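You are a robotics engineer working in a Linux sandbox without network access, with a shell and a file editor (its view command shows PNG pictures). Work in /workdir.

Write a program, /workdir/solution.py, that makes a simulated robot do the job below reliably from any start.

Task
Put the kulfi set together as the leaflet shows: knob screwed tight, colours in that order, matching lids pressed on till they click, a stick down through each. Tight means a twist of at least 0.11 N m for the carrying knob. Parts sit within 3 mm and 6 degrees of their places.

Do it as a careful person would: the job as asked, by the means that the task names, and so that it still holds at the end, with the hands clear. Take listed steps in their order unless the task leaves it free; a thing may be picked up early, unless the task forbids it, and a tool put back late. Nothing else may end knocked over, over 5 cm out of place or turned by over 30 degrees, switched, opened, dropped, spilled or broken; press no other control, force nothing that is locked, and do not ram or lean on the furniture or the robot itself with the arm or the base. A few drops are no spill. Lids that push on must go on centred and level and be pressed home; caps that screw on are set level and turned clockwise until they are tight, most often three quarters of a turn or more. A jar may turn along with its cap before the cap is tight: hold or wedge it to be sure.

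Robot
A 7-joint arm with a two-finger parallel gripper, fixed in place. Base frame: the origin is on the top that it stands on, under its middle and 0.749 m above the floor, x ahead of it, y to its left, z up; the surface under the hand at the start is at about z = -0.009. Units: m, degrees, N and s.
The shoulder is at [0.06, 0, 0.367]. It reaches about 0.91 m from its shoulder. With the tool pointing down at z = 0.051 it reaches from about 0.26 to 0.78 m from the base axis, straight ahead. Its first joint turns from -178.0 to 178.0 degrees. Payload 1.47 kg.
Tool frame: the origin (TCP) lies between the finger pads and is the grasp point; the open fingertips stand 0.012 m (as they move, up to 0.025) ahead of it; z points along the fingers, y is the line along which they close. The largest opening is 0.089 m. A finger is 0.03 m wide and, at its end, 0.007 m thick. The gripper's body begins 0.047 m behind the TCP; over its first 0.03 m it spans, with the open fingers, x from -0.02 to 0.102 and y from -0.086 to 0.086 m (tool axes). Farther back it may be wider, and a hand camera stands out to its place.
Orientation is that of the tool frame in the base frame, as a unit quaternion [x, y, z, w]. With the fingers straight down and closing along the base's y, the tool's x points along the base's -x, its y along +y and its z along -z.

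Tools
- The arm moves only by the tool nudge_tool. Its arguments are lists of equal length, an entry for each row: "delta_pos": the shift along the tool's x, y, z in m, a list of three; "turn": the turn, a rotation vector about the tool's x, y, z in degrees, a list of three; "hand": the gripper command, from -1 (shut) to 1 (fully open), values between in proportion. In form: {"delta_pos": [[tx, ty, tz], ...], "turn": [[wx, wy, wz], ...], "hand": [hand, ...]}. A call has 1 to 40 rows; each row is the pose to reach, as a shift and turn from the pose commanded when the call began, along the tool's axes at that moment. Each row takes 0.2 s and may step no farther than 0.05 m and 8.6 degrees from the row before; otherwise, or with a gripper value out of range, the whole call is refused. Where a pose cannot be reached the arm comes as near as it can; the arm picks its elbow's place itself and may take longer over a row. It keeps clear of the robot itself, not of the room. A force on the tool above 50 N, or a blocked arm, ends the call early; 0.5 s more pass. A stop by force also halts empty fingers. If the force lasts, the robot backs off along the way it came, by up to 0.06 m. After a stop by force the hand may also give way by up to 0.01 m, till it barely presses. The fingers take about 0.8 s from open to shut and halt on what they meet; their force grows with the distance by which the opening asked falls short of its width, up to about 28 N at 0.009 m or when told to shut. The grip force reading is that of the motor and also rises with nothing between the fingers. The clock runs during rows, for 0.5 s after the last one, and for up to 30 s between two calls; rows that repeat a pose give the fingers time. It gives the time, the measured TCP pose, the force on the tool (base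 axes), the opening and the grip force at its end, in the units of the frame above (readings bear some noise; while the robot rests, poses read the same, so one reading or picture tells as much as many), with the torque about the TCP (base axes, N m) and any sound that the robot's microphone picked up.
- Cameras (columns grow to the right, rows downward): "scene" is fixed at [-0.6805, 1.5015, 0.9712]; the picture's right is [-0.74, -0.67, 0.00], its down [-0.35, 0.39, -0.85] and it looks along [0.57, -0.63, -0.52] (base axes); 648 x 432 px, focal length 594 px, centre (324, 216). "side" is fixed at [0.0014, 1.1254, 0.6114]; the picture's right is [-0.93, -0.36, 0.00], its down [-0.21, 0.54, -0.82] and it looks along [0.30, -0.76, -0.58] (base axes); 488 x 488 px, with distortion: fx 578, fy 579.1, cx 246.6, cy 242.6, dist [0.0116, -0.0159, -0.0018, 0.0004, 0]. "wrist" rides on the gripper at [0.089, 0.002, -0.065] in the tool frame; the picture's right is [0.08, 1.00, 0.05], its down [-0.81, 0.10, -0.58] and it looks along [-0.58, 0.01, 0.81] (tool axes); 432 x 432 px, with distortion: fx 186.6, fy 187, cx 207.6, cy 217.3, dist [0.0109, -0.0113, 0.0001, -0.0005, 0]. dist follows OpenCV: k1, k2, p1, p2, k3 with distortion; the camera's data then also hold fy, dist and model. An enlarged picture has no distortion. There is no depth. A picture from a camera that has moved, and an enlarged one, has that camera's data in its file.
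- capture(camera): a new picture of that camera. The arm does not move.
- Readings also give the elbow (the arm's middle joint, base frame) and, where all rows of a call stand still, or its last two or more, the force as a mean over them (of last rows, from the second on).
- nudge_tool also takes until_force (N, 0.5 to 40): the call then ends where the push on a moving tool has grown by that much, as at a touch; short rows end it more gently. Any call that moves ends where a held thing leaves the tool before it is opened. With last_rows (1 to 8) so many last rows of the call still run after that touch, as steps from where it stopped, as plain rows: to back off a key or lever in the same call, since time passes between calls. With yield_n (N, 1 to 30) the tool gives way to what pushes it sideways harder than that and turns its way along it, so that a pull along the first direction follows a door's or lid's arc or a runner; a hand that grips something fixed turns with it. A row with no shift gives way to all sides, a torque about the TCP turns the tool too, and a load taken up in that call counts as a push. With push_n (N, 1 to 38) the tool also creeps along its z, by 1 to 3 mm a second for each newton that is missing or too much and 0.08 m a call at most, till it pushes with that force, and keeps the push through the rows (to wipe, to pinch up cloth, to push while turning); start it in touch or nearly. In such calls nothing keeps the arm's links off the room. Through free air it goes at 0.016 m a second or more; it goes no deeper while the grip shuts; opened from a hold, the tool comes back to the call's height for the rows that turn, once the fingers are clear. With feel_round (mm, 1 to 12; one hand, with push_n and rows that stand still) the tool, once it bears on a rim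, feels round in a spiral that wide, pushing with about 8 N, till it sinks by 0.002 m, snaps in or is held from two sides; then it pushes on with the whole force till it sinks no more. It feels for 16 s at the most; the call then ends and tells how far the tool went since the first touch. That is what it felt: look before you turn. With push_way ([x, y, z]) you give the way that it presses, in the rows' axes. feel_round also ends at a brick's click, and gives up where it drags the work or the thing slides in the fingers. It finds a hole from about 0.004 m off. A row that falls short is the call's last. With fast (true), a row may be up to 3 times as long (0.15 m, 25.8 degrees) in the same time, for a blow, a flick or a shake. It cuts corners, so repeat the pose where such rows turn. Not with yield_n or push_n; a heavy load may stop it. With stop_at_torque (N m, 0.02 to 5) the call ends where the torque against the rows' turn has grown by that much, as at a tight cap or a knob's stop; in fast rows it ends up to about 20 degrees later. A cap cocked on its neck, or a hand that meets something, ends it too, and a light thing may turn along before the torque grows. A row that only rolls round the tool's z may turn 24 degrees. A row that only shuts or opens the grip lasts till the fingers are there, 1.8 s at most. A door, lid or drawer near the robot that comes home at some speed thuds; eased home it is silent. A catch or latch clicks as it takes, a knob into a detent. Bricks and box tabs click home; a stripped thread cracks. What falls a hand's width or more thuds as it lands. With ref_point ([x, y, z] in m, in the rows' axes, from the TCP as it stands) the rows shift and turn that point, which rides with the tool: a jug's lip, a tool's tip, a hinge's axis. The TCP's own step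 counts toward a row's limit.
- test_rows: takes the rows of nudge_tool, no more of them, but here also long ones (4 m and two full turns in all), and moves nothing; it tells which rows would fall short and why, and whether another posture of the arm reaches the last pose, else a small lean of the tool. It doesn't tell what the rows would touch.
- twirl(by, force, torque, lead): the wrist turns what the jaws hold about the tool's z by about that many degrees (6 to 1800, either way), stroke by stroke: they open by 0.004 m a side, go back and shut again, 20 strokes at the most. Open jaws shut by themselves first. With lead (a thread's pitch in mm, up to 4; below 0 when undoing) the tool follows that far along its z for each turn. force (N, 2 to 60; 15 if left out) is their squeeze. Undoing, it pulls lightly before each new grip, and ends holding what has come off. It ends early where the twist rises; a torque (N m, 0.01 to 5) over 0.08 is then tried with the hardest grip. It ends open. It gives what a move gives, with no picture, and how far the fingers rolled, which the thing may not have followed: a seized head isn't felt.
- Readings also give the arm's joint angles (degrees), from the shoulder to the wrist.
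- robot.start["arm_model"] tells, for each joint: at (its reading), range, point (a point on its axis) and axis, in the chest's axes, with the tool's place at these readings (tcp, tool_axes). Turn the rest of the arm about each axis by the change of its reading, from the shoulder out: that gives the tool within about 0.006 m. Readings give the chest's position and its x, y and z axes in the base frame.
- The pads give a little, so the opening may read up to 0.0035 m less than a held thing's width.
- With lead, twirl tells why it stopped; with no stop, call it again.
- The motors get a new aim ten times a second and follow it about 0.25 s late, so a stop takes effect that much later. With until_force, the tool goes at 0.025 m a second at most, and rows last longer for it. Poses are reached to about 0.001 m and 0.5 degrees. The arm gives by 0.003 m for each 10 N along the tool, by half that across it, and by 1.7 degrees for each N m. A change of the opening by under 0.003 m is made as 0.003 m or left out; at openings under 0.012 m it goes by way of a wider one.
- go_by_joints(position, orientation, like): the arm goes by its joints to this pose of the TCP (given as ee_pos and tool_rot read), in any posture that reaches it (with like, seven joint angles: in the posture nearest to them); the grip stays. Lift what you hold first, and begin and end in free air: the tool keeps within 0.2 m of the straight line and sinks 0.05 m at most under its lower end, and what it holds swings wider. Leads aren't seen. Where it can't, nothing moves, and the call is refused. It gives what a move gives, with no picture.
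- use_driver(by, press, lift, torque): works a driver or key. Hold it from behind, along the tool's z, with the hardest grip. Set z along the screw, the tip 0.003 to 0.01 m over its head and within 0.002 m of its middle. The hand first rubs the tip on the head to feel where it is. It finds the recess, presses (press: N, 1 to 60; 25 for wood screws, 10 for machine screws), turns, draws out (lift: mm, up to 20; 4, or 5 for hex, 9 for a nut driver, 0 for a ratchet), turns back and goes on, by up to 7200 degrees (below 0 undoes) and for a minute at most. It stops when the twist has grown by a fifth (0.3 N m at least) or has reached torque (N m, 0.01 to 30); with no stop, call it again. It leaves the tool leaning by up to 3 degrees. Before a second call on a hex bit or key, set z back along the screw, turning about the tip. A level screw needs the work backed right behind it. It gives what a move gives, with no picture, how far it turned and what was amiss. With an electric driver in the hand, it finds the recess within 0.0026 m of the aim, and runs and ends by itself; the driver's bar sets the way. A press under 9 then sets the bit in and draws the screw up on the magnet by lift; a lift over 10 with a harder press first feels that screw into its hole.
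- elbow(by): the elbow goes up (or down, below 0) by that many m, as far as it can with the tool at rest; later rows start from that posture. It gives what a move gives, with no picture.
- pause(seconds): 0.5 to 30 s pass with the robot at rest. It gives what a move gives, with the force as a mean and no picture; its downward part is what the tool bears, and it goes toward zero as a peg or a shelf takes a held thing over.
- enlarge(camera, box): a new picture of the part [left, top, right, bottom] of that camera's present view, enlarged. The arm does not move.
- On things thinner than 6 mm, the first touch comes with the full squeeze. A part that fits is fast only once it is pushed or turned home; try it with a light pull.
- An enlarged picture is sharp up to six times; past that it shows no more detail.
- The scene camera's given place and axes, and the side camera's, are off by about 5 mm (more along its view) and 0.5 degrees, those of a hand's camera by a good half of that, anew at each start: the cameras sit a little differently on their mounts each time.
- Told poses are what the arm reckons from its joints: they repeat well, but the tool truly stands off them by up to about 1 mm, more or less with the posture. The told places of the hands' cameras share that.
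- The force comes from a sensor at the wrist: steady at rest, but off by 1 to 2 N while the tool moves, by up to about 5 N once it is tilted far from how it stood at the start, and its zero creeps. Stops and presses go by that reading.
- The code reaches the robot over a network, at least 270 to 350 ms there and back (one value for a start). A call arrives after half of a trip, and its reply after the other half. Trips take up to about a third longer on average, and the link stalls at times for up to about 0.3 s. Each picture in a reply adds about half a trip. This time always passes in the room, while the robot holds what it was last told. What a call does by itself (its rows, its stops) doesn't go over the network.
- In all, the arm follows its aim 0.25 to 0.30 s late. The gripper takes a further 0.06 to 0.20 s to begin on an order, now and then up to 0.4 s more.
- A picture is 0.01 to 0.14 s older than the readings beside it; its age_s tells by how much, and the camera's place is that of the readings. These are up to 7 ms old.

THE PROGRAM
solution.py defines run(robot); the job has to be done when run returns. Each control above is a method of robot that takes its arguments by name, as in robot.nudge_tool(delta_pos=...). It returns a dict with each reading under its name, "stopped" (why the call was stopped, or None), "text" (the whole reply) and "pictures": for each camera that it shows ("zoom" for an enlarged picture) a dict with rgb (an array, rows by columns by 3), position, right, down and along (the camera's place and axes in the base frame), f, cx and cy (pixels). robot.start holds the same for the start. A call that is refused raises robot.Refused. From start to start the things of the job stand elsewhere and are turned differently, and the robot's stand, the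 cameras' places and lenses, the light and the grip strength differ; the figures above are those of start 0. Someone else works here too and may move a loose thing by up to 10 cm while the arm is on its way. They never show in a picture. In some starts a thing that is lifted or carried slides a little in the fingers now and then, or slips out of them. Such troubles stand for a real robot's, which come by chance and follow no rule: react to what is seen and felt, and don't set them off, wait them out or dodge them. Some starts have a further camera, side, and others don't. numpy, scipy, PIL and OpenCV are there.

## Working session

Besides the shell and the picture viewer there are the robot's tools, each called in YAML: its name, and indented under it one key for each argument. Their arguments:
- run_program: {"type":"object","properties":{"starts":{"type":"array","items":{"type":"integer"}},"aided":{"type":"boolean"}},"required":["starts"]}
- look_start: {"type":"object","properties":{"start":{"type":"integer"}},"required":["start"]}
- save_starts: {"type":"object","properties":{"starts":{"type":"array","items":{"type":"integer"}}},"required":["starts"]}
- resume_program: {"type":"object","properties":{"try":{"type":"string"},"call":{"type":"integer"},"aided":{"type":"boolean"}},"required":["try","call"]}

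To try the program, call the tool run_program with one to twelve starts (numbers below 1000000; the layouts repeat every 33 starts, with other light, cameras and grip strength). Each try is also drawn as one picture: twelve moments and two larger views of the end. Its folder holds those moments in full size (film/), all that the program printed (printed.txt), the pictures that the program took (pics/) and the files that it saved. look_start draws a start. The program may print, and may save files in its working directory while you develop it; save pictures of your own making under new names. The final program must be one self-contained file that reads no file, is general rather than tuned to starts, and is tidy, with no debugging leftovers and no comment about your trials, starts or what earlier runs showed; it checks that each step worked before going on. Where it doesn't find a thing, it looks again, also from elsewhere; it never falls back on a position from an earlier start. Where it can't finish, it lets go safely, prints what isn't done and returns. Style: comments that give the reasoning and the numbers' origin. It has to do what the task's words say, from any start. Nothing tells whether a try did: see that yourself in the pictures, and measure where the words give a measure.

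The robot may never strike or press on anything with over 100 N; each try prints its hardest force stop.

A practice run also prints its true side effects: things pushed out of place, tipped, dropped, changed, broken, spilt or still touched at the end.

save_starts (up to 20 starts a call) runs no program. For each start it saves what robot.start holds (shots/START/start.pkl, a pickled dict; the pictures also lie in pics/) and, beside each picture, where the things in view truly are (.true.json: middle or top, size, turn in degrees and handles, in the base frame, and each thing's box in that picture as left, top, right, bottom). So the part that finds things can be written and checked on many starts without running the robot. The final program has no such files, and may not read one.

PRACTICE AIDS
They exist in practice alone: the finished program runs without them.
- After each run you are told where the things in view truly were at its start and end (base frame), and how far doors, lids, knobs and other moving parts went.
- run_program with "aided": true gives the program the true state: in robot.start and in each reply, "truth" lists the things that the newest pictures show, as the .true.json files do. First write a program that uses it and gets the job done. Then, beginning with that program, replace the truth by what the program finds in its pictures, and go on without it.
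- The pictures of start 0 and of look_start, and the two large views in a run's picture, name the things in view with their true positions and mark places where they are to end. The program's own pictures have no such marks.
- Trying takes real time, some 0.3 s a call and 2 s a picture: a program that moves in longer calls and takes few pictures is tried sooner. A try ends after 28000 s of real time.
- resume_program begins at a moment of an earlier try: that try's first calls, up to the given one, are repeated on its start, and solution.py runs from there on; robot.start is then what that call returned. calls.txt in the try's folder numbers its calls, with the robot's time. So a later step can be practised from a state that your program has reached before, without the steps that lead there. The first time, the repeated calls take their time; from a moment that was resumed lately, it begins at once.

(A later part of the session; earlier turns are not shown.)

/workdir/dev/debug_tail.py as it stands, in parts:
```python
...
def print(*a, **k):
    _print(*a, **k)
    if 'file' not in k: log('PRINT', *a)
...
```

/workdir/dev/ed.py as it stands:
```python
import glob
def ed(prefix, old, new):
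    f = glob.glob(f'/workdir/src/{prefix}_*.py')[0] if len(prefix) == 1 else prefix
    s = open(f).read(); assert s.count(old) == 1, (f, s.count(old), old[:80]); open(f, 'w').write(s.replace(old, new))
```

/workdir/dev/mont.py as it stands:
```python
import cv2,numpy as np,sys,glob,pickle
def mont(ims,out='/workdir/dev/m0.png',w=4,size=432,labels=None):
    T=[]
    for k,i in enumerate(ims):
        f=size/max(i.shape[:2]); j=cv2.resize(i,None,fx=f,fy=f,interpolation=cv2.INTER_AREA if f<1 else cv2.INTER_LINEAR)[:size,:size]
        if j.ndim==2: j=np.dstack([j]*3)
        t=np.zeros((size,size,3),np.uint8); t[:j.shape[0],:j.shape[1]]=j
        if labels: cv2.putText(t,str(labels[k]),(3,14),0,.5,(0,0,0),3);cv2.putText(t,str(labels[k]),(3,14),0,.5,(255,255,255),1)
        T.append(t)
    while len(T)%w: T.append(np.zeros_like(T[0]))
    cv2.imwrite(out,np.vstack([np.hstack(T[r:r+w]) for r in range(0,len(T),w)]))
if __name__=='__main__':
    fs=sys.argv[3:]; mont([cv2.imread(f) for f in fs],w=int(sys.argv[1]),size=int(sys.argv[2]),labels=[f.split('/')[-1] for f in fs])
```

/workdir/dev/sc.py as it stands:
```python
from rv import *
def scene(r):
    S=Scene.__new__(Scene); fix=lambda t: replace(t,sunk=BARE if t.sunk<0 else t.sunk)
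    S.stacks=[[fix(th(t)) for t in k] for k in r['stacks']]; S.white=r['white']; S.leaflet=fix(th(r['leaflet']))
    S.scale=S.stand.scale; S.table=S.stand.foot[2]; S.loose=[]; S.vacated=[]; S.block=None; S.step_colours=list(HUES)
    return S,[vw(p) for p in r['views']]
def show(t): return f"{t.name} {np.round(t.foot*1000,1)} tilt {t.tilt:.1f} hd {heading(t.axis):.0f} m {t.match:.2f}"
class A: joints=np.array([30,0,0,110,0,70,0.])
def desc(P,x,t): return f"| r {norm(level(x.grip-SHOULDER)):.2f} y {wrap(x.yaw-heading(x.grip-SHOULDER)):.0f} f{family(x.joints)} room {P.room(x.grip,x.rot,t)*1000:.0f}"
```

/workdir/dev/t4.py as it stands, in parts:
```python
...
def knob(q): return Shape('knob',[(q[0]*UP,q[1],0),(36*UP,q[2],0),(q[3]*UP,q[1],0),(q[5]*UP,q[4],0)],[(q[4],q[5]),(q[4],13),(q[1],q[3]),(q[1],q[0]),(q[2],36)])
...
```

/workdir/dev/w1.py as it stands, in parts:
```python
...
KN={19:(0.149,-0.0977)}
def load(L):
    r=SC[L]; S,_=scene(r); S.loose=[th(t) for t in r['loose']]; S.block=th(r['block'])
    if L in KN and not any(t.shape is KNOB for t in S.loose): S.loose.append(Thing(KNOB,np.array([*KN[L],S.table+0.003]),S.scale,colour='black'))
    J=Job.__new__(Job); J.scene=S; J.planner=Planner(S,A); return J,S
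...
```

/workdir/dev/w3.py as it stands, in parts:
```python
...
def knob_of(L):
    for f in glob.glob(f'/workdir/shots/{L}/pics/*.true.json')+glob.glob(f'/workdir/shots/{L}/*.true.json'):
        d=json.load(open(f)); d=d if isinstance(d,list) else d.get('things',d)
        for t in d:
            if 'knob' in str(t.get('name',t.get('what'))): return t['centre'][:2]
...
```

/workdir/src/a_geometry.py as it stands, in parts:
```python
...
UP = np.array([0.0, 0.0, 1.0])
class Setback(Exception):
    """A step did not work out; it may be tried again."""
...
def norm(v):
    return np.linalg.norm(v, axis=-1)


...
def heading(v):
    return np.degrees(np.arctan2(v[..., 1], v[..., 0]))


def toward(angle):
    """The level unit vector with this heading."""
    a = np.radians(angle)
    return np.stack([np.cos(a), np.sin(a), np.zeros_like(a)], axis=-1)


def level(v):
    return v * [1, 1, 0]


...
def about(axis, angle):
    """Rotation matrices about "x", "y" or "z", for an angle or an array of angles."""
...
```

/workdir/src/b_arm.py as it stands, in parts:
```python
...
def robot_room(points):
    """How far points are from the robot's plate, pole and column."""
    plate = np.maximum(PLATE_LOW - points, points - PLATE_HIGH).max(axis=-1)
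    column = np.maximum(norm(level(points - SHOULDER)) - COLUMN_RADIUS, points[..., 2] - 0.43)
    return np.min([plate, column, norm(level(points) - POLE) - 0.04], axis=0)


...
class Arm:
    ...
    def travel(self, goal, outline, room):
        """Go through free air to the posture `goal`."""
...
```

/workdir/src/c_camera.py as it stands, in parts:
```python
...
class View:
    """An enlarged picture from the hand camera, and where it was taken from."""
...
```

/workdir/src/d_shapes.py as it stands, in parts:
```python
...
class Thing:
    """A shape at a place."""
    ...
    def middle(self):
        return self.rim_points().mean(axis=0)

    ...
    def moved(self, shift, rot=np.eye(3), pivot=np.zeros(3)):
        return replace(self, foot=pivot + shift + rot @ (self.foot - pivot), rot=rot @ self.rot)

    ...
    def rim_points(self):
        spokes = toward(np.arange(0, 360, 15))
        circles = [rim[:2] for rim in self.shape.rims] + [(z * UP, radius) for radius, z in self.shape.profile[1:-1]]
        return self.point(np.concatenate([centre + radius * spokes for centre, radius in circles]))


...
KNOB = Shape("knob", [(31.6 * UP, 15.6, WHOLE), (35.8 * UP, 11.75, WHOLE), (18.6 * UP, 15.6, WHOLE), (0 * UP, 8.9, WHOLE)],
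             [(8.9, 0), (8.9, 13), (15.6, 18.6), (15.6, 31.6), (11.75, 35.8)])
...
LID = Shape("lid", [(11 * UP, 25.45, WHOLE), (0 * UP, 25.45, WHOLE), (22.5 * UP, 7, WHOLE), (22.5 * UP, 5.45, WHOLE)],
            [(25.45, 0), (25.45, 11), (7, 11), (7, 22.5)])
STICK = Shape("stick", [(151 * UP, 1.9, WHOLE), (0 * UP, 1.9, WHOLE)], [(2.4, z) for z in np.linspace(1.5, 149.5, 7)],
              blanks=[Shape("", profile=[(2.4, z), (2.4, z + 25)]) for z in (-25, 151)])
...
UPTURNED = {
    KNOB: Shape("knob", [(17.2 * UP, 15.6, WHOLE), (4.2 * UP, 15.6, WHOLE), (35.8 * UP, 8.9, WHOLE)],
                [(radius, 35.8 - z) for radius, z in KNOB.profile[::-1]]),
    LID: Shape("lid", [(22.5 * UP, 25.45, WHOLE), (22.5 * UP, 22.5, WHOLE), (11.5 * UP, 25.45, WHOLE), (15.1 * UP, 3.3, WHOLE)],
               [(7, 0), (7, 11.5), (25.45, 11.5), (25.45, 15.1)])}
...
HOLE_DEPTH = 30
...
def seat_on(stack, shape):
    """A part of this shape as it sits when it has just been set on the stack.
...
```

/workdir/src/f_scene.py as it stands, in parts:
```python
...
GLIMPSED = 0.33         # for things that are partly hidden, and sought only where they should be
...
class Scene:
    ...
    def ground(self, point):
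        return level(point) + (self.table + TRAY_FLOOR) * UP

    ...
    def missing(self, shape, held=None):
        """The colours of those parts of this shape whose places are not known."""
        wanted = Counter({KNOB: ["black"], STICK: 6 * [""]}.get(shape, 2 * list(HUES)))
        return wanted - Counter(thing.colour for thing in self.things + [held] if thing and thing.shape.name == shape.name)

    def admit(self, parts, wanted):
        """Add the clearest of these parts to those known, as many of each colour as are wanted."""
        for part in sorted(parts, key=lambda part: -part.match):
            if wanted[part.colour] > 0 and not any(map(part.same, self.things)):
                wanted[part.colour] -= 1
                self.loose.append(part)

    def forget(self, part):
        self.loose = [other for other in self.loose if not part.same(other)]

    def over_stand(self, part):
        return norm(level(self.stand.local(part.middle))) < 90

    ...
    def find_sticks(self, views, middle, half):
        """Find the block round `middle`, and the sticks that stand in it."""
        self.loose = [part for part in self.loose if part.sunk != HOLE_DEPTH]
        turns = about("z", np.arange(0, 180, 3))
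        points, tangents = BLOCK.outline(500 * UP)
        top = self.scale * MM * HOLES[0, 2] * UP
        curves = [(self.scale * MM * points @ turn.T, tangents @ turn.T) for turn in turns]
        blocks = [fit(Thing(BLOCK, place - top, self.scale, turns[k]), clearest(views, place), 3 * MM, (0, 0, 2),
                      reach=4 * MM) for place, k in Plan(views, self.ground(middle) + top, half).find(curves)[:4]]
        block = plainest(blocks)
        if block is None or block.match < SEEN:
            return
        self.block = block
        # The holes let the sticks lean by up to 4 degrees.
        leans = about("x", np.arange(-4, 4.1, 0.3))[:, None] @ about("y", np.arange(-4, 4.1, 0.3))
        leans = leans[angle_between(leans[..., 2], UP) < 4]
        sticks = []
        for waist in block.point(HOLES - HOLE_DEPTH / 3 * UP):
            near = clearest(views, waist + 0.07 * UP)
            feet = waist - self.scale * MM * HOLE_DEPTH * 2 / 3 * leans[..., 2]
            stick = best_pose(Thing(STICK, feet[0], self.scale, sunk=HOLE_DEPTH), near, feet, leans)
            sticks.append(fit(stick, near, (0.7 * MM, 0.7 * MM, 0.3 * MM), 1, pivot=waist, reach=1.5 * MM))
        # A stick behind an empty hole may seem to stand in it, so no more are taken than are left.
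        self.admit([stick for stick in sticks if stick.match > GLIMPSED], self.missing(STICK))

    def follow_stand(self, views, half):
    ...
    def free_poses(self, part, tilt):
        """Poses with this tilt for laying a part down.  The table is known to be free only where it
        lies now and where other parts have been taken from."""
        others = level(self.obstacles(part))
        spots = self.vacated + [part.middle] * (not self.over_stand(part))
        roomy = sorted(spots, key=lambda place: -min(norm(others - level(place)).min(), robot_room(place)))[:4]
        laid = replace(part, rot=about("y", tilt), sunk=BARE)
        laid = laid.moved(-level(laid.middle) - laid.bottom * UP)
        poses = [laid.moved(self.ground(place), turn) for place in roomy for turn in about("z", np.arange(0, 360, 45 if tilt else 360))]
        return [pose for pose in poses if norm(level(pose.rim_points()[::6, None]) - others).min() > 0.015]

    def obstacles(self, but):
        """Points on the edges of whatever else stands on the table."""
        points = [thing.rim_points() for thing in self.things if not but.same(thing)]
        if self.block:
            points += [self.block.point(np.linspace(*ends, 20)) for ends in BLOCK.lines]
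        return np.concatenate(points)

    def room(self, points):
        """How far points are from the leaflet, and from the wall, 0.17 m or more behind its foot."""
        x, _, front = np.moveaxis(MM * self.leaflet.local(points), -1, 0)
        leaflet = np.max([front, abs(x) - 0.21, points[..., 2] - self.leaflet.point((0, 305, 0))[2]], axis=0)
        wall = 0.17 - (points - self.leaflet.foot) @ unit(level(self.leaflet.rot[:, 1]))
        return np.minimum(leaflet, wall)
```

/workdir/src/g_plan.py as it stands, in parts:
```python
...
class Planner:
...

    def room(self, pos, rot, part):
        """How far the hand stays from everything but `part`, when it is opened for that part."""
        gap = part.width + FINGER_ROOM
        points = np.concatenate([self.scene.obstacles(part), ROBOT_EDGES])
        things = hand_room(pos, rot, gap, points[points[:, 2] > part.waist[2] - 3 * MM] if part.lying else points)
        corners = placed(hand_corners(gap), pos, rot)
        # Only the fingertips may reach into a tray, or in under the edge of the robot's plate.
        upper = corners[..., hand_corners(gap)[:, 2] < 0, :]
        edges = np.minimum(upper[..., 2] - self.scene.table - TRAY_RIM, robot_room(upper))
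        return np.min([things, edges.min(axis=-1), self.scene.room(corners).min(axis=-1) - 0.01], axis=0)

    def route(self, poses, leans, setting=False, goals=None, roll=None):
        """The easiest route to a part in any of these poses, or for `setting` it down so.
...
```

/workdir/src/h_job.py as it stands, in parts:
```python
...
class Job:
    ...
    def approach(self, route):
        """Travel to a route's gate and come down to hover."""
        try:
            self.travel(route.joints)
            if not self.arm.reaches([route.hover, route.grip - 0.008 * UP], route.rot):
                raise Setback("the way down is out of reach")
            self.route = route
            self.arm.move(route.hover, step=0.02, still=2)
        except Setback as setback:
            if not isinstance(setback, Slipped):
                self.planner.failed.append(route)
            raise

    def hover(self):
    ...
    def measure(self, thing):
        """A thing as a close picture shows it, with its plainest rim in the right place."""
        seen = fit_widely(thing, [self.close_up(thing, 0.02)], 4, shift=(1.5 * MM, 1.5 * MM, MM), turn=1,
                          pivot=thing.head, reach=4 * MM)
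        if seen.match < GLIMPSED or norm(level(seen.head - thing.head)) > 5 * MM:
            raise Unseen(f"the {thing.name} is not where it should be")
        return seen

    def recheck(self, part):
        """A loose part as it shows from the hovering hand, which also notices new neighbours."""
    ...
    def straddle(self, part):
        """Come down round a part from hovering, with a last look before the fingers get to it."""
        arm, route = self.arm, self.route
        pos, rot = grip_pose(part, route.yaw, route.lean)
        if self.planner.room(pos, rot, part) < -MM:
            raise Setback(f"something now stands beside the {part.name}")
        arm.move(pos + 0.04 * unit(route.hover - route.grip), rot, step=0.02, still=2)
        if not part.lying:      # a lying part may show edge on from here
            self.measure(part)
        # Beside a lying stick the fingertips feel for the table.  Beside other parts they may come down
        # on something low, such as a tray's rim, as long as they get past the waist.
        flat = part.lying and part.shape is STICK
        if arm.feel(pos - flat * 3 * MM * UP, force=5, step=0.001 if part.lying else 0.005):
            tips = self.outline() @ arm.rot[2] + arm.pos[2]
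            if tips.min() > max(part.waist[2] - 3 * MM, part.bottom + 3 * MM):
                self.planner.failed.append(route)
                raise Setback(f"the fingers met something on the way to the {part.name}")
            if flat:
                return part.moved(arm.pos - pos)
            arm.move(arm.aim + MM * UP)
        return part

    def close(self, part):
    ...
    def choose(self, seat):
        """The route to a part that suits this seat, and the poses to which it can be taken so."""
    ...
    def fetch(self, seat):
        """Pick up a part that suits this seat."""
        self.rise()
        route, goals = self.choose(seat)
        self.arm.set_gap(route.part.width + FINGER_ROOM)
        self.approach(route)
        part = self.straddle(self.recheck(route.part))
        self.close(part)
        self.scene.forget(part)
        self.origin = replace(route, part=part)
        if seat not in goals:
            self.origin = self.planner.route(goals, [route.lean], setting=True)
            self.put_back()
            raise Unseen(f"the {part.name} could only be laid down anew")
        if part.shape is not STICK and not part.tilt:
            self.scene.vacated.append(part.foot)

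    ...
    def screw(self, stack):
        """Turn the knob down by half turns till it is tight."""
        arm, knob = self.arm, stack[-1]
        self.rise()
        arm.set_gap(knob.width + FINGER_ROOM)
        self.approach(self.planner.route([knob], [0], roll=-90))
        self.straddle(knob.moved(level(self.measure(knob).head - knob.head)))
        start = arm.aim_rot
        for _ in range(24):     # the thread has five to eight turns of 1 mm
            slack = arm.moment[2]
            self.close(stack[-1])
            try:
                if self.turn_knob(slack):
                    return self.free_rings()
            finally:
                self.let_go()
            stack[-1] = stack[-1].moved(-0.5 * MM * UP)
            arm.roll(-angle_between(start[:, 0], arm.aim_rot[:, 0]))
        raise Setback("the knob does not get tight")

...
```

View /workdir/dev/m0.png

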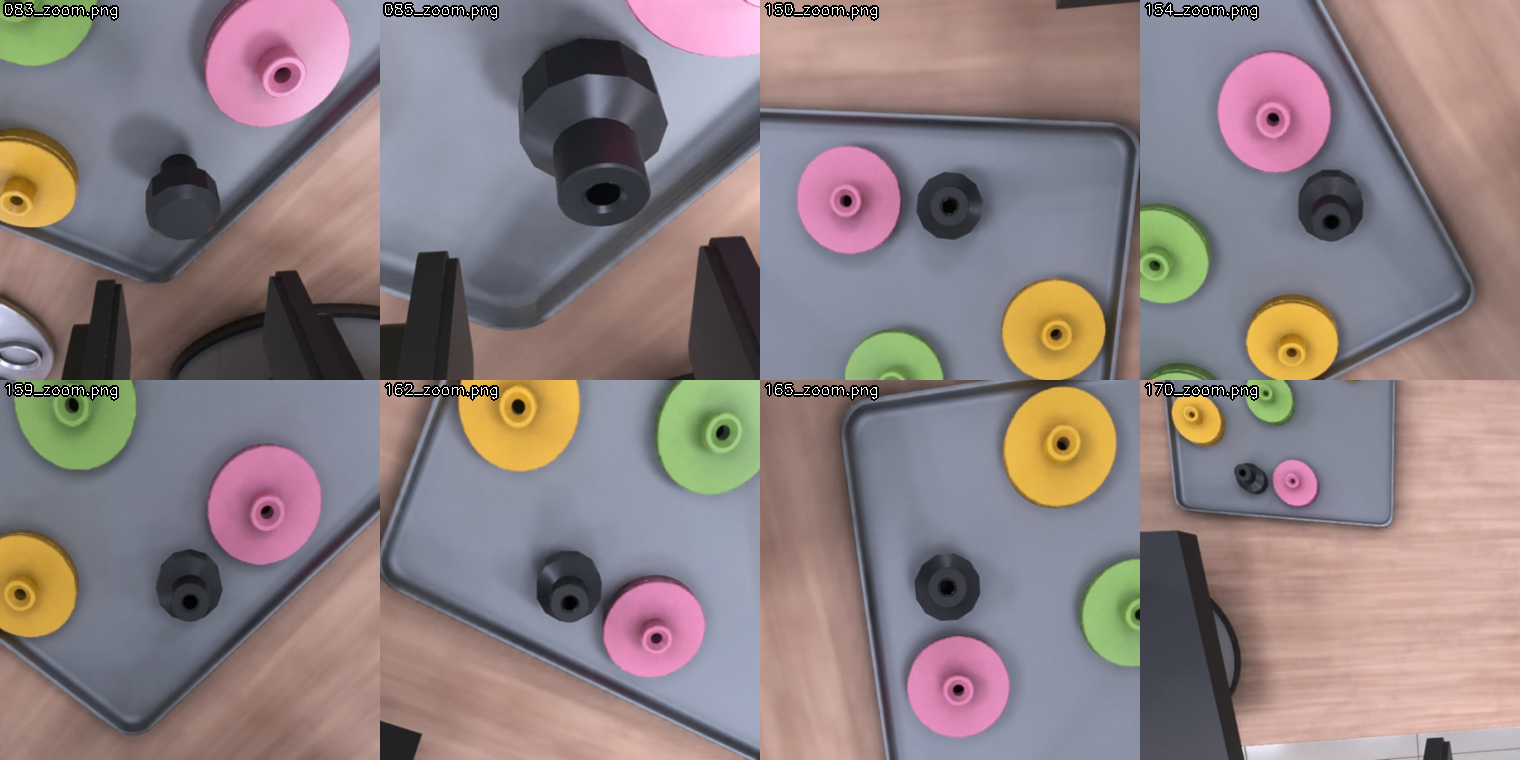

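View /workdir/runs/042_start1020/film.png

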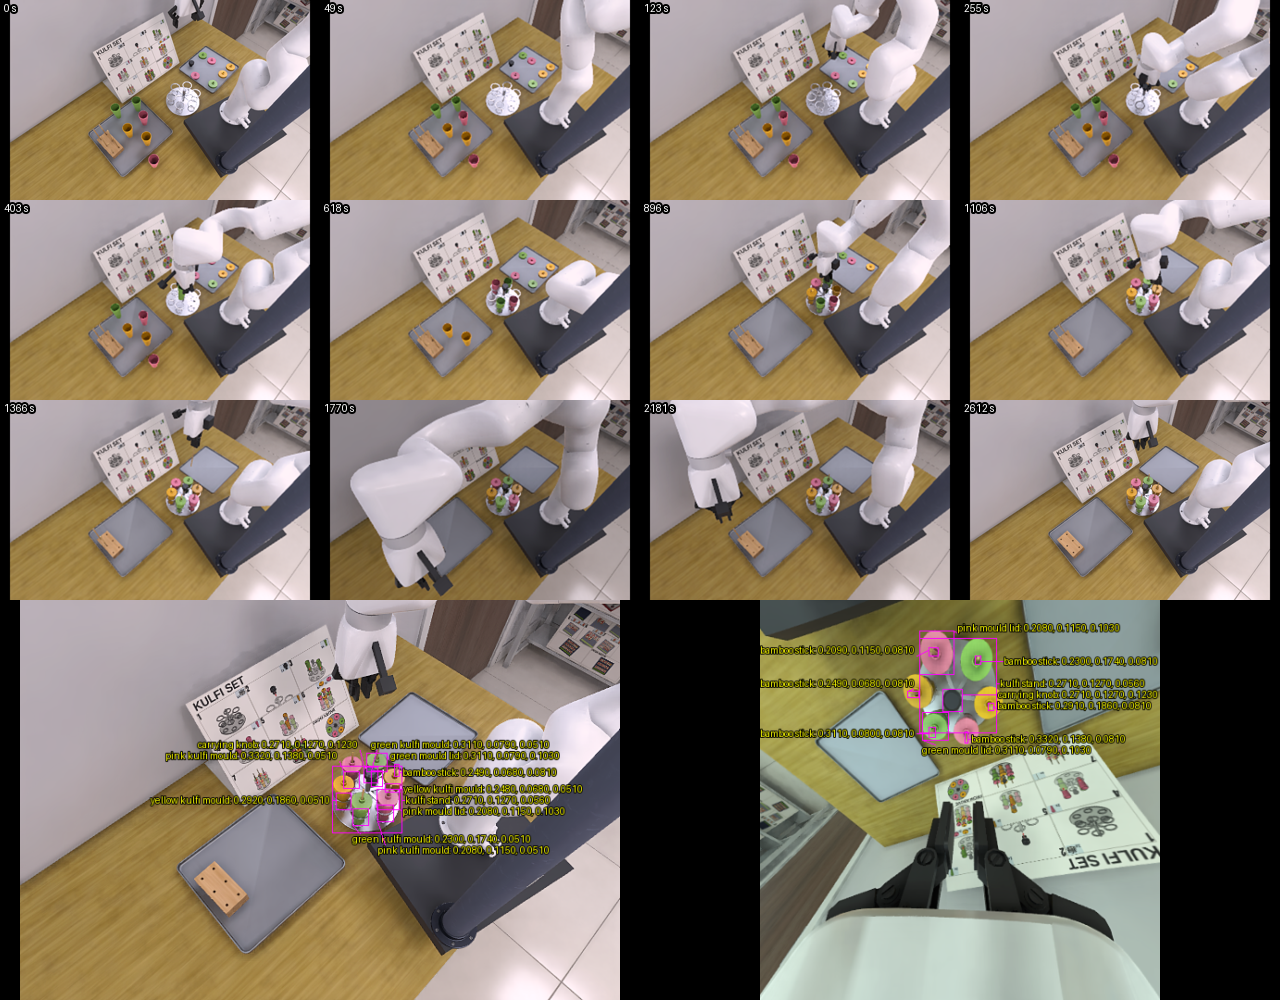

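```bash
cd /workdir/dev; cat > w4.py <<'E'
"""can an upturned knob near its place be laid down and then taken?"""
from w3 import *
def trial(a):
    L,seed=a; rng=np.random.default_rng(seed+100*L)
    k=knob_of(L)
    if k is not None: KN.setdefault(L,k)
    J,S=load(L); k=[t for t in S.loose if t.shape is KNOB][0]; S.forget(k); lids=np.array([t.foot for t in S.loose if t.shape is LID])
    while True:
        f=k.foot+(0.02*toward(rng.uniform(0,360)) if seed else np.array([.001,-.015,0]))
        if norm(level(lids-f)).min()>0.044 or not seed: break
    u=Thing(UPTURNED[KNOB],f,k.scale,colour='black'); S.loose.append(u); seat=seat_on(S.stacks[0],KNOB); t=time.time(); s=f'{L}/{seed} '
    try:
        r,g=J.choose(seat); S.forget(u); s+=f'lean {r.lean:.0f} room {J.planner.room(r.grip,r.rot,u)*1000:.0f} goals {len(g)} '
        o=J.planner.route(g,[r.lean],setting=True); p=o.part
        s+=f'-> {np.round(p.middle[:2]*1000)} tilt {p.tilt:.0f} gap {norm(level(p.rim_points()[:,None])-level(S.obstacles(p))).min()*1000:.0f} room {J.planner.room(o.grip,o.rot,p)*1000:.0f} '
        l=Thing(KNOB,p.foot,p.scale,about('z',heading(-p.axis))@about('y',71),colour='black'); l=l.moved(S.ground(p.middle)-level(l.middle)-l.bottom*UP); S.loose.append(l)
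        r,g=J.choose(seat); s+='then '+('direct' if seat in g else 'RELAY')
    except Setback as e: s+=f'FAIL {e}'
    return s+f' {time.time()-t:.0f}s'
if __name__=='__main__':
    with Pool(2) as p:
        for s in p.imap(trial,eval(sys.argv[1])): print(s,flush=True)
E
time OMP_NUM_THREADS=1 python3 w4.py "[(23,0)]+[(L,1) for L in range(33)]"
```

```text
23/0 FAIL the hand finds no way to the black knob 9s
0/1 lean -30 room 10 goals 3 -> [330. 183.] tilt 90 gap 16 room 1 then direct 9s
1/1 lean -30 room 10 goals 8 -> [ 308. -133.] tilt 90 gap 36 room 1 then direct 10s
2/1 lean -30 room 10 goals 8 -> [ 284. -192.] tilt 90 gap 72 room 1 then direct 9s
3/1 lean -30 room 8 goals 8 -> [ -96. -303.] tilt 90 gap 36 room 1 then direct 9s
4/1 lean -30 room 10 goals 8 -> [ 414. -130.] tilt 90 gap 40 room 2 then direct 10s
5/1 lean -30 room 9 goals 5 -> [ 245. -256.] tilt 90 gap 19 room 1 then direct 9s
6/1 lean -30 room 9 goals 8 -> [388. -62.] tilt 90 gap 17 room 2 then direct 10s
7/1 lean -35 room 2 goals 8 -> [419. 138.] tilt 90 gap 39 room 10 then direct 10s
8/1 lean -30 room 9 goals 8 -> [379.  -5.] tilt 90 gap 36 room 2 then direct 11s
9/1 lean -30 room 12 goals 8 -> [366. -93.] tilt 90 gap 36 room 2 then direct 11s
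10/1 FAIL the hand finds no way to the black knob 10s
11/1 lean 55 room 7 goals 1 -> [293.  63.] tilt 90 gap 16 room 0 then direct 8s
12/1 lean -30 room 10 goals 8 -> [-105. -262.] tilt 90 gap 46 room 1 then direct 9s
13/1 lean -30 room 12 goals 8 -> [ 334. -323.] tilt 90 gap 24 room 2 then direct 9s
14/1 lean -30 room 11 goals 8 -> [ 202. -324.] tilt 90 gap 74 room 2 then direct 8s
15/1 lean -35 room 3 goals 8 -> [ 317. -311.] tilt 90 gap 34 room 11 then direct 9s
16/1 lean -30 room 12 goals 8 -> [359.  37.] tilt 90 gap 55 room 2 then direct 11s
17/1 lean -35 room 4 goals 8 -> [228.  99.] tilt 90 gap 75 room 9 then direct 11s
18/1 FAIL the hand finds no way to the black knob 10s
19/1 lean 55 room 3 goals 1 -> [ 145. -117.] tilt 0 gap 44 room 4 then direct 22s
20/1 lean -35 room 4 goals 8 -> [262. -61.] tilt 90 gap 32 room 11 then direct 12s
21/1 lean -35 room 5 goals 8 -> [ 281. -256.] tilt 90 gap 41 room 9 then direct 12s
22/1 lean -30 room 9 goals 1 -> [ 377. -143.] tilt 90 gap 17 room 1 then direct 7s
23/1 FAIL the hand finds no way to the black knob 10s
24/1 lean -35 room 2 goals 8 -> [ 167. -375.] tilt 90 gap 46 room 11 then direct 10s
25/1 FAIL the hand finds no way to the black knob 10s
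26/1 lean -30 room 9 goals 8 -> [377. -81.] tilt 90 gap 24 room 1 then direct 10s
27/1 lean -30 room 10 goals 3 -> [383. -57.] tilt 90 gap 15 room 2 then direct 8s
28/1 lean -30 room 8 goals 8 -> [ 341. -143.] tilt 90 gap 44 room 1 then direct 9s
29/1 lean -30 room 10 goals 8 -> [ 267. -341.] tilt 90 gap 53 room 2 then direct 8s
30/1 lean -30 room 10 goals 8 -> [468. -57.] tilt 90 gap 50 room 1 then direct 10s
31/1 lean -30 room 10 goals 8 -> [ 257. -353.] tilt 90 gap 23 room 1 then direct 10s
32/1 lean -30 room 10 goals 8 -> [ 423. -117.] tilt 90 gap 64 room 1 then direct 9s
real	2m50.859s
user	4m56.598s
sys	0m32.926s
```

```bash
cd /workdir/runs/042_start1020; cat printed.txt; python3 - <<'E'
import itertools
L=[l.split() for l in open('calls.txt') if l[0].isdigit()]
ab={'nudge_tool':'n','go_by_joints':'g','test_rows':'t','enlarge':'E','pause':'p'}
s='';z=0
for l in L:
    z+=l[3]=='enlarge'
    if int(l[0])>600:
        if l[3]=='test_rows': s+=f'\n{l[0]} {l[1]} z{z} '
        s+=ab.get(l[3],'?')
import re
print(re.sub(r'(g+pEE?){4,}',lambda m:f'<{m.group(0).count("E")}>',s))
E
sed -n 1,200p ../../src/e_*.py | grep -n "def match" -A32
```

```text
<19>ng
648 1292.3 z129 tnEnEnnnng
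658 1309.9 z131 tnEnpEnnnnnnnEnng
675 1346.5 z134 tnEnEnnnng
685 1365.9 z136 tnEnpEnnnnnnnEnng
702 1401.6 z139 tnEnEnnnn<23>ng
766 1510.8 z164 tnEnEnnnng
776 1529.4 z166 tnEnpEnnnnnnnEnng
793 1565.3 z169 tnEn<23>ng
852 1663.8 z193 tnEn<21>ng
906 1754.4 z215 tnEn<33>ng
986 1889.7 z249 tnEn<31>ng
1060 2015.1 z281 tnEn<33>ng
1140 2154.9 z315 tnEn<37>ng
1227 2301.0 z353 tnEn<31>ng
1301 2427.3 z385 tnEn<33>ng
1381 2562.9 z419 tnEnEnnnng
1391 2581.6 z421 tnEnpEnnnnnnnEn
8:def match(thing, views):
9-    """The share of the thing's outline that the pictures bear out."""
10-    def trace(shape, view):
11-        points, tangents = replace(thing, shape=shape).outline(view)
12-        return view.trace(thing.point(points), tangents @ thing.rot.T)
13-
14-    total, seen = 0, 0
15-    for view in views:
16-        pixels, normals = trace(thing.shape, view)
17-        total += agreement(view, pixels, normals).sum()
18-        if thing.lying:
19-            total -= sum(agreement(view, *trace(blank, view)).clip(0).sum() for blank in thing.shape.blanks)
20-        seen += view.inside(pixels).sum()
21-    return total / max(seen, len(pixels))
22-
23-
24-def best_pose(thing, views, feet, rots, thinning=1):
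25-    """The thing in that one of many poses which the pictures bear out best."""
26-    feet, rots = np.broadcast_arrays(feet[..., None, :], inverse(rots))
27-    total = 0
28-    for view in views:
29-        points, tangents = (part[::thinning] for part in thing.outline(view))
30-        places = feet[..., :1, :] + thing.scale * MM * points @ rots
31-        total += agreement(view, *view.trace(places, tangents @ rots)).sum(axis=-1)
32-    best = np.unravel_index(total.argmax(), total.shape)
33-    return replace(thing, foot=feet[best][0], rot=rots[best].T)
34-
35-
36-def nearest_edges(view, pixels, normals, reach):
37-    """How far along each normal the likeliest edge within `reach` pixels lies, and if there is one."""
38-    pixels, normals = pixels[:, None], normals[:, None]
39-    steps = np.arange(-reach - 1.5, reach + 1.6, 0.5)
40-    profile = sample(view.smooth, pixels + steps[:, None] * normals)
```

```bash
cd /workdir/dev; python3 mont.py 4 380 $(ls ../runs/042_start1020/pics/*zoom*.png | sort -V | sed -n '140,141p;165p;170p;194p;216p;420,421p'); cat ../src/c_*.py; sed -n 36,100p ../src/e_*.py
```

```text
# --------------------------------------------------------------------------------------- camera

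def edge_field(rgb):
    """The edges' direction at each pixel as (cos, sin) of twice its normal's angle.

    Its length is near 1 on any clear edge, faint or strong, and near 0 on grain and plain faces, so
    that neither the light nor the colours count.
    """
    smooth = cv2.GaussianBlur(rgb.astype(np.float32), (0, 0), 0.8)
    gx, gy = (cv2.Scharr(smooth, -1, *order, scale=1 / 32) for order in ((1, 0), (0, 1)))
    xx, yy, xy = dot(gx, gx), dot(gy, gy), dot(gx, gy)
    return np.dstack([xx - yy, 2 * xy]) / (xx + yy + 6.0 ** 2)[..., None]


def sample(image, pixels):
    """The image's values at pixels (..., 2), 0 outside."""
    flat = np.asarray(pixels, np.float32).reshape(-1, 2)
    padded = np.resize(flat, (len(flat) // 1024 + 1, 1024, 2))      # remap takes no very long rows
    values = cv2.remap(image, padded, None, cv2.INTER_LINEAR).reshape(-1, *image.shape[2:])
    return values[:len(flat)].reshape(pixels.shape[:-1] + image.shape[2:])


class View:
    """An enlarged picture from the hand camera, and where it was taken from."""

    def __init__(self, picture, mount_error):
        self.rgb = picture["rgb"]
        self.focal = picture["f"]
        self.centre = np.array([picture["cx"], picture["cy"]]) - 0.5    # to the pixels' middles
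        self.told_eye = np.array(picture["position"])
        self.told_axes = np.array([picture["right"], picture["down"], picture["along"]]).T
        self.smooth = cv2.GaussianBlur(self.rgb.astype(np.float32), (0, 0), 0.7)
        self.edges = edge_field(self.rgb)
        self.correct(mount_error)

    def correct(self, mount_error):
        """Allow for the camera's shift (m) and turn on its bracket, both in its own axes."""
        self.mount_error = mount_error
        self.eye = self.told_eye + self.told_axes @ mount_error[:3]
        self.axes = self.told_axes @ Rotation.from_rotvec(mount_error[3:], degrees=True).as_matrix()

    def project(self, points):
        local = (points - self.eye) @ self.axes
        return self.centre + self.focal * local[..., :2] / np.maximum(local[..., 2:], 1e-3)

    def inside(self, pixels):
        return np.all((pixels > 3) & (pixels < np.array(self.rgb.shape[1::-1]) - 4), axis=-1)

    def trace(self, points, tangents):
        """Pixels of points on curves, and the curves' normals in the picture."""
        pixels = self.project(points)
        return pixels, unit(self.project(points + 1e-4 * tangents) - pixels)[..., ::-1] * [1, -1]

    def pixels_per_m(self, point):
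        return self.focal / max((point - self.eye) @ self.axes[:, 2], 0.02)


class Camera:
    """The camera on the hand."""

    # The open fingers come into view 44 degrees from the tool's z, and the narrowest lens ends 7
    # degrees the other way; this is the middle of what lies between.
    GAZE = about("y", -18) @ UP

    def __init__(self, robot, arm):
        self.robot, self.arm = robot, arm
        picture = robot.capture(camera="wrist")["pictures"]["wrist"]
        self.lens = View(picture, np.zeros(6))
        self.place = (self.lens.eye - arm.pos) @ arm.rot
        self.axes = arm.rot.T @ self.lens.axes
        self.mount_error = np.zeros(6)

    def zoom(self, target, radius):
        """An enlarged picture of the ball round `target`."""
        arm, size = self.arm, np.array(self.lens.rgb.shape[1::-1])
        local = ((target - arm.pos) @ arm.rot - self.place) @ self.axes
        rim = local + radius * toward(np.arange(0, 360, 30)) @ swing(UP, local).T
        pixels = self.lens.centre + self.lens.focal * rim[:, :2] / np.maximum(rim[:, 2:], 1e-3)
        low, high = np.clip(pixels.min(axis=0), 0, size), np.clip(pixels.max(axis=0), 0, size)
        half = np.clip((high - low).max() / 2, size.min() / 12, size.min() / 2 - 1)     # sixfold at most
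        middle = np.clip((low + high) / 2, half + 0.5, size - half - 0.5)
        reply = self.robot.enlarge(camera="wrist", box=[*(middle - half).tolist(), *(middle + half).tolist()])
        return View(reply["pictures"]["zoom"], self.mount_error)

    def standpoint(self, target, rot, distance):
        """Where the TCP has to be for the camera to gaze at `target` from this distance."""
        return target - rot @ (self.place + distance * self.GAZE)


def nearest_edges(view, pixels, normals, reach):
    """How far along each normal the likeliest edge within `reach` pixels lies, and if there is one."""
    pixels, normals = pixels[:, None], normals[:, None]
    steps = np.arange(-reach - 1.5, reach + 1.6, 0.5)
    profile = sample(view.smooth, pixels + steps[:, None] * normals)
    slope = norm(profile[:, 3:] - profile[:, :-3])
    before, here, after = slope[:, :-2], slope[:, 1:-1], slope[:, 2:]
    vertex = (before - after) / np.minimum(before - 2 * here + after, -1e-6)
    steps = steps[1:-4] + 0.75 + 0.25 * np.clip(vertex, -1, 1)
    along = agreement(view, pixels + steps[..., None] * normals, normals)
    appeal = ((here > before) & (here >= after) & (along > 0.15)) * along * here ** 0.5 * np.exp(-(steps / reach) ** 2)
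    return steps[np.arange(len(steps)), appeal.argmax(axis=1)], (appeal * view.inside(pixels)).any(axis=1)


def fit(guess, views, shift, turn=0, scale=0, mount=0, axes=np.eye(3), pivot=None, reach=10 * MM, start=0):
    """The thing's pose that lays its outline on the pictures' edges.

    `shift`, `turn` (both along `axes`) and `scale` tell how far off the guess may be, and `mount`
    the same for the camera's mount, which is then corrected in the views; 0 holds a value fixed.
    Edges are sought within `reach` of the outline at first, then ever more narrowly.
    """
    spread = np.concatenate([np.broadcast_to(s, n) for s, n in ((shift, 3), (turn, 3), (scale, 1), (mount, 6))])
    pivot = guess.foot if pivot is None else pivot
    free = np.eye(13)[spread > 0]

    def posed(change):
        x = change * spread
        if np.any(mount):
            for view in views:
                view.correct(x[7:])
        thing = guess.moved(axes @ x[:3], Rotation.from_rotvec(axes @ x[3:6], degrees=True).as_matrix(), pivot)
        return replace(thing, scale=guess.scale * (1 + x[6]))

    change = np.zeros(13) + start
    for narrowing in 0.8 ** np.arange(14):
        system, wanted = [np.eye(len(free))], [-free @ change]
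        for view in views:
            thing = posed(change)
            points, tangents = thing.outline(view)
            pixels, normals = view.trace(thing.point(points), tangents @ thing.rot.T)
            width = max(narrowing * reach * view.pixels_per_m(pivot), 2)
            offsets, found = nearest_edges(view, pixels, normals, width)
            # An edge's error is taken as half the search's width; those far off count ever less.
            weight = found / np.hypot(width / 2, 0.7 * offsets)
            moves = [dot(view.project(posed(change + 0.01 * way).point(points)) - pixels, normals) for way in free]
            system.append(100 * np.transpose(moves) * weight[:, None])
            wanted.append(offsets * weight)
        change = change + np.linalg.lstsq(np.concatenate(system), np.concatenate(wanted), rcond=None)[0] @ free
    thing = posed(change)
    return replace(thing, match=match(thing, views))


def plainest(things):
    return max(things, key=lambda thing: thing.match, default=None)


def fit_widely(guess, views, tries, **spreads):
    """The best of several fits from scattered starts: a single one may settle on wrong edges."""
    starts = np.random.default_rng(0).normal(size=(tries, 13)) * np.linspace(0, 2, tries)[:, None]
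    return plainest(fit(guess, views, start=start, **spreads) for start in starts)


def fit_held(guess, view, rot):
    """A part as it sits in the fingers: it can slide and turn between the flat pads."""
    fits = [fit_widely(guess, [view], 6, shift=(slide, 0.5 * MM, slide), turn=(0.5, turn, 0.5), axes=rot,
```

View /workdir/dev/m0.png

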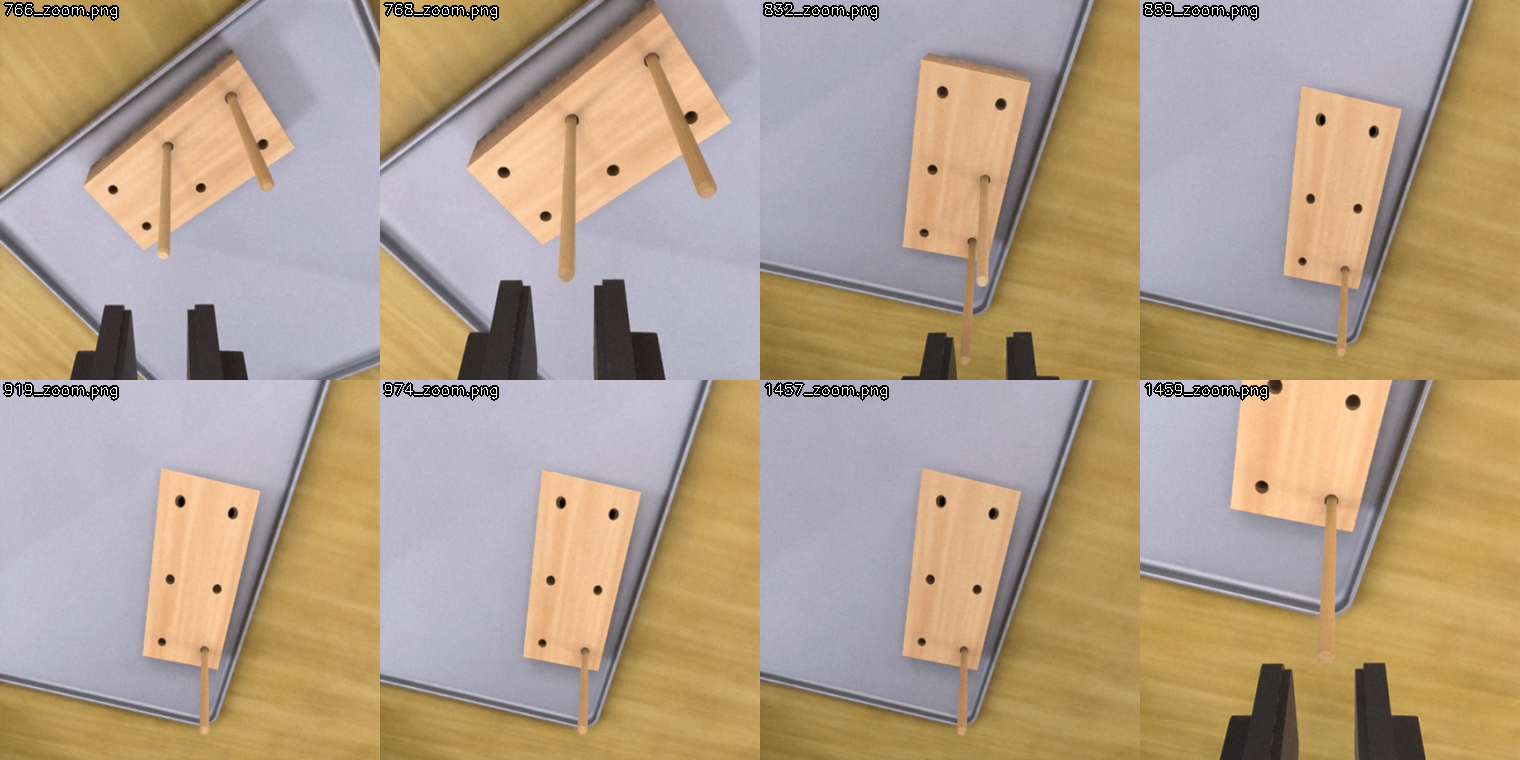

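```bash
cd /workdir/dev; cat ../runs/042_start1020/pics/859_zoom.json | head -c 600; echo; cat > w5.py <<'E'
from w1 import *
import json
def view(f):
    d=json.load(open(f[:-4]+'.json')); d['rgb']=cv2.imread(f)[...,::-1].copy(); return View(d,np.zeros(6))
if __name__=='__main__':
  for n in (859,919,974,1457):
    J,S=load(30); S.missing=lambda s:Counter(6*[''])
    S.find_sticks([view(f'/workdir/runs/042_start1020/pics/{n}_zoom.png')],S.block.foot,0.15)
    print(n,show(S.block),[show(t) for t in S.loose if t.shape is STICK])
E
python3 w5.py
```

```text
{"position": [0.1853, 0.5344, 0.2905], "right": [-0.4582, 0.8878, -0.0432], "down": [0.7029, 0.3916, 0.5938], "along": [0.5441, 0.2417, -0.8034], "f": 379.7, "cx": 217.4, "cy": 424.0, "age_s": 0.048}
859 block [228.1 546.5   0.5] tilt 0.0 hd 0 m 0.95 ['stick [265.6 575.9   4.4] tilt 0.6 hd -113 m 0.71', 'stick [192.8 517.3   4.4] tilt 3.3 hd 137 m 0.54', 'stick [182.6 549.9   4.4] tilt 2.4 hd -114 m 0.48']
919 block [228.  546.6   0.6] tilt 0.0 hd 0 m 0.95 ['stick [190.8 516.7   4.6] tilt 2.8 hd 103 m 0.88', 'stick [265.5 576.    4.6] tilt 0.6 hd -112 m 0.72', 'stick [182.1 550.1   4.6] tilt 2.7 hd -96 m 0.45']
974 block [227.9 546.4   0.6] tilt 0.0 hd 0 m 0.95 ['stick [265.3 575.7   4.6] tilt 0.4 hd -103 m 0.73', 'stick [178.3 549.    4.6] tilt 3.2 hd -29 m 0.53', 'stick [193.2 516.2   4.6] tilt 4.0 hd 131 m 0.49']
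1457 block [228.2 546.5   0.6] tilt 0.0 hd 0 m 0.95 ['stick [180.5 550.7   4.5] tilt 3.6 hd -70 m 0.97', 'stick [265.8 575.9   4.5] tilt 0.6 hd -119 m 0.70', 'stick [190.9 517.8   4.5] tilt 1.9 hd 109 m 0.49']
```

```bash
cd /workdir/dev; python3 - <<'E'
from ed import ed
ed('f','''        self.loose = [part for part in self.loose if part.sunk != HOLE_DEPTH]
''','''        known = [part for part in self.loose if part.sunk == HOLE_DEPTH]
        self.loose = [part for part in self.loose if part not in known]
''')
ed('f','''        # A stick behind an empty hole may seem to stand in it, so no more are taken than are left.
        self.admit([stick for stick in sticks if stick.match > GLIMPSED], self.missing(STICK))
''','''        # From straight above, an empty hole looks like a stick's end.  So no more sticks are taken
        # than are left, and those known before come first.
        sticks = [stick for stick in sticks if stick.match > GLIMPSED]
        self.admit([stick for stick in sticks if any(map(stick.same, known))], self.missing(STICK))
        self.admit(sticks, self.missing(STICK))
''')
ed('f','''The table is known to be free only where it
        lies now and where other parts have been taken from."""
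        others = level(self.obstacles(part))
        spots = self.vacated + [part.middle] * (not self.over_stand(part))
        roomy = sorted(spots, key=lambda place: -min(norm(others - level(place)).min(), robot_room(place)))[:4]
''','''The table is known to be flat only where it
        lies now, where other parts have been taken from, and between the lids on their tray."""
        others = level(self.obstacles(part))
        lids = [lid.foot for lid in self.loose if lid.shape is LID and not lid.tilt]
        spots = self.vacated + [part.middle] * (not self.over_stand(part))
        spots += [np.mean(group, axis=0) for size in (2, 3) for group in itertools.combinations(lids, size)]
        roomy = sorted(spots, key=lambda place: -min(norm(others - level(place)).min(), robot_room(place)))[:5]
''')
ed('f','''- others).min() > 0.015]''','''- others).min() > 0.008]''')
ed('g','''    def room(self, pos, rot, part):
''','''    @contextlib.contextmanager
    def trying(self, route):
        """Note this route as failed if there is a setback on it, other than a slip."""
        try:
            yield
        except Setback as setback:
            if not isinstance(setback, Slipped):
                self.failed.append(route)
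            raise

    def room(self, pos, rot, part):
''')
ed('h','''        try:
            self.travel(route.joints)
''','''        with self.planner.trying(route):
            self.travel(route.joints)
''')
ed('h','''        except Setback as setback:
            if not isinstance(setback, Slipped):
                self.planner.failed.append(route)
            raise
''','')
ed('h','''                self.planner.failed.append(route)
                raise Setback(f"the fingers met''','''                raise Setback(f"the fingers met''')
ed('h','''        part = self.straddle(self.recheck(route.part))
        self.close(part)
''','''        with self.planner.trying(route):
            part = self.straddle(self.recheck(route.part))
            self.close(part)
''')
ed('h','''        self.straddle(knob.moved(level(self.measure(knob).head - knob.head)))
''','''        with self.planner.trying(self.route):
            self.straddle(knob.moved(level(self.measure(knob).head - knob.head)))
''')
E
grep -n "class Thing" -B1 -A14 ../src/d_*.py; time OMP_NUM_THREADS=1 python3 w4.py "[(23,0)]+[(L,1) for L in (0,10,11,18,19,22,23,25,27)]+[(L,2) for L in range(33)]" | cut -c1-110
```

```text
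45-@dataclass(eq=False)
46:class Thing:
47-    """A shape at a place."""
48-    shape: Shape
49-    foot: np.ndarray
50-    scale: float = 1.0
51-    rot: np.ndarray = field(default_factory=lambda: np.eye(3))
52-    colour: str = ""
53-    sunk: float = BARE      # up to this height (mm) it is hidden in what holds it
54-    match: float = 0.0      # the share of its outline that the pictures bore out
55-
56-    @property
57-    def name(self):
58-        return f"{self.colour} {self.shape.name}".strip()
59-
60-    @property
23/0 lean -35 room 3 goals 26 -> [ 274. -267.] tilt 90 gap 19 room 7 then direct 20s
0/1 lean -30 room 10 goals 40 -> [237. 111.] tilt 90 gap 15 room 1 then direct 28s
10/1 lean -30 room 9 goals 40 -> [319. -47.] tilt 90 gap 17 room 2 then direct 26s
11/1 lean -30 room 12 goals 40 -> [282.  16.] tilt 90 gap 38 room 2 then direct 26s
18/1 lean -30 room 9 goals 40 -> [326.  62.] tilt 90 gap 23 room 1 then direct 22s
19/1 lean 55 room 3 goals 40 -> [220. -64.] tilt 90 gap 16 room 0 then direct 23s
22/1 lean -30 room 9 goals 40 -> [ 307. -211.] tilt 90 gap 33 room 1 then direct 20s
23/1 lean -35 room 3 goals 23 -> [ 274. -267.] tilt 90 gap 19 room 7 then direct 18s
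25/1 lean -30 room 9 goals 40 -> [ 256. -257.] tilt 90 gap 14 room 1 then direct 28s
27/1 lean -30 room 10 goals 40 -> [354.   3.] tilt 90 gap 22 room 2 then direct 23s
0/2 lean -30 room 10 goals 40 -> [237. 111.] tilt 90 gap 15 room 1 then direct 29s
1/2 lean -30 room 9 goals 40 -> [ 305. -165.] tilt 90 gap 45 room 1 then direct 25s
2/2 lean -30 room 10 goals 24 -> [ 252. -175.] tilt 90 gap 59 room 1 then direct 15s
3/2 lean -30 room 8 goals 19 -> [  26. -377.] tilt 90 gap 11 room 1 then direct 14s
4/2 lean -30 room 10 goals 31 -> [ 218. -218.] tilt 90 gap 14 room 2 then direct 20s
5/2 lean -30 room 9 goals 40 -> [ 242. -205.] tilt 90 gap 45 room 1 then direct 23s
6/2 lean -30 room 3 goals 35 -> [ 240. -151.] tilt 90 gap 14 room 2 then direct 22s
7/2 lean -35 room 2 goals 40 -> [409. -52.] tilt 90 gap 16 room 10 then direct 26s
8/2 lean -30 room 12 goals 40 -> [272. -89.] tilt 90 gap 27 room 2 then direct 28s
9/2 lean -30 room 11 goals 40 -> [ 303. -144.] tilt 90 gap 33 room 2 then direct 27s
10/2 lean -30 room 3 goals 40 -> [319. -47.] tilt 90 gap 17 room 2 then direct 28s
11/2 lean -30 room 8 goals 40 -> [282.  16.] tilt 90 gap 38 room 2 then direct 27s
12/2 lean -30 room 10 goals 40 -> [  65. -284.] tilt 90 gap 19 room 1 then direct 24s
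13/2 lean -30 room 12 goals 38 -> [ 308. -267.] tilt 90 gap 13 room 2 then direct 21s
14/2 lean -30 room 11 goals 30 -> [ 264. -186.] tilt 90 gap 28 room 2 then direct 17s
15/2 lean -35 room 3 goals 15 -> [ 294. -344.] tilt 90 gap 60 room 11 then direct 13s
16/2 lean -30 room 12 goals 13 -> [306. -90.] tilt 90 gap 9 room 2 then direct 12s
17/2 lean -35 room 4 goals 40 -> [235.  70.] tilt 90 gap 48 room 10 then direct 28s
18/2 lean -30 room 10 goals 40 -> [326.  62.] tilt 90 gap 23 room 1 then direct 23s
19/2 FAIL the hand finds no way to the black knob 63s
20/2 lean -35 room 4 goals 40 -> [ 302. -209.] tilt 90 gap 44 room 10 then direct 29s
21/2 lean -35 room 4 goals 40 -> [ 221. -270.] tilt 90 gap 31 room 9 then direct 29s
22/2 lean -30 room 9 goals 40 -> [ 307. -211.] tilt 90 gap 33 room 1 then direct 22s
23/2 lean -35 room 3 goals 23 -> [ 274. -267.] tilt 90 gap 19 room 7 then direct 19s
24/2 lean -35 room 2 goals 37 -> [ 163. -365.] tilt 90 gap 35 room 11 then direct 23s
25/2 lean -30 room 11 goals 40 -> [ 256. -257.] tilt 90 gap 14 room 1 then direct 27s
26/2 lean -30 room 9 goals 38 -> [ 227. -137.] tilt 90 gap 12 room 1 then direct 23s
27/2 lean -30 room 10 goals 40 -> [397. -34.] tilt 90 gap 30 room 2 then direct 23s
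28/2 lean -30 room 8 goals 40 -> [ 343. -115.] tilt 90 gap 31 room 1 then direct 25s
29/2 lean -30 room 10 goals 40 -> [ 271. -145.] tilt 90 gap 22 room 2 then direct 23s
30/2 lean -30 room 9 goals 40 -> [ 365. -120.] tilt 90 gap 30 room 1 then direct 23s
31/2 lean -30 room 10 goals 40 -> [ 181. -324.] tilt 90 gap 24 room 1 then direct 22s
32/2 lean -30 room 10 goals 40 -> [ 261. -121.] tilt 90 gap 22 room 1 then direct 25s
real	8m46.715s
user	15m43.781s
sys	1m6.833s
```

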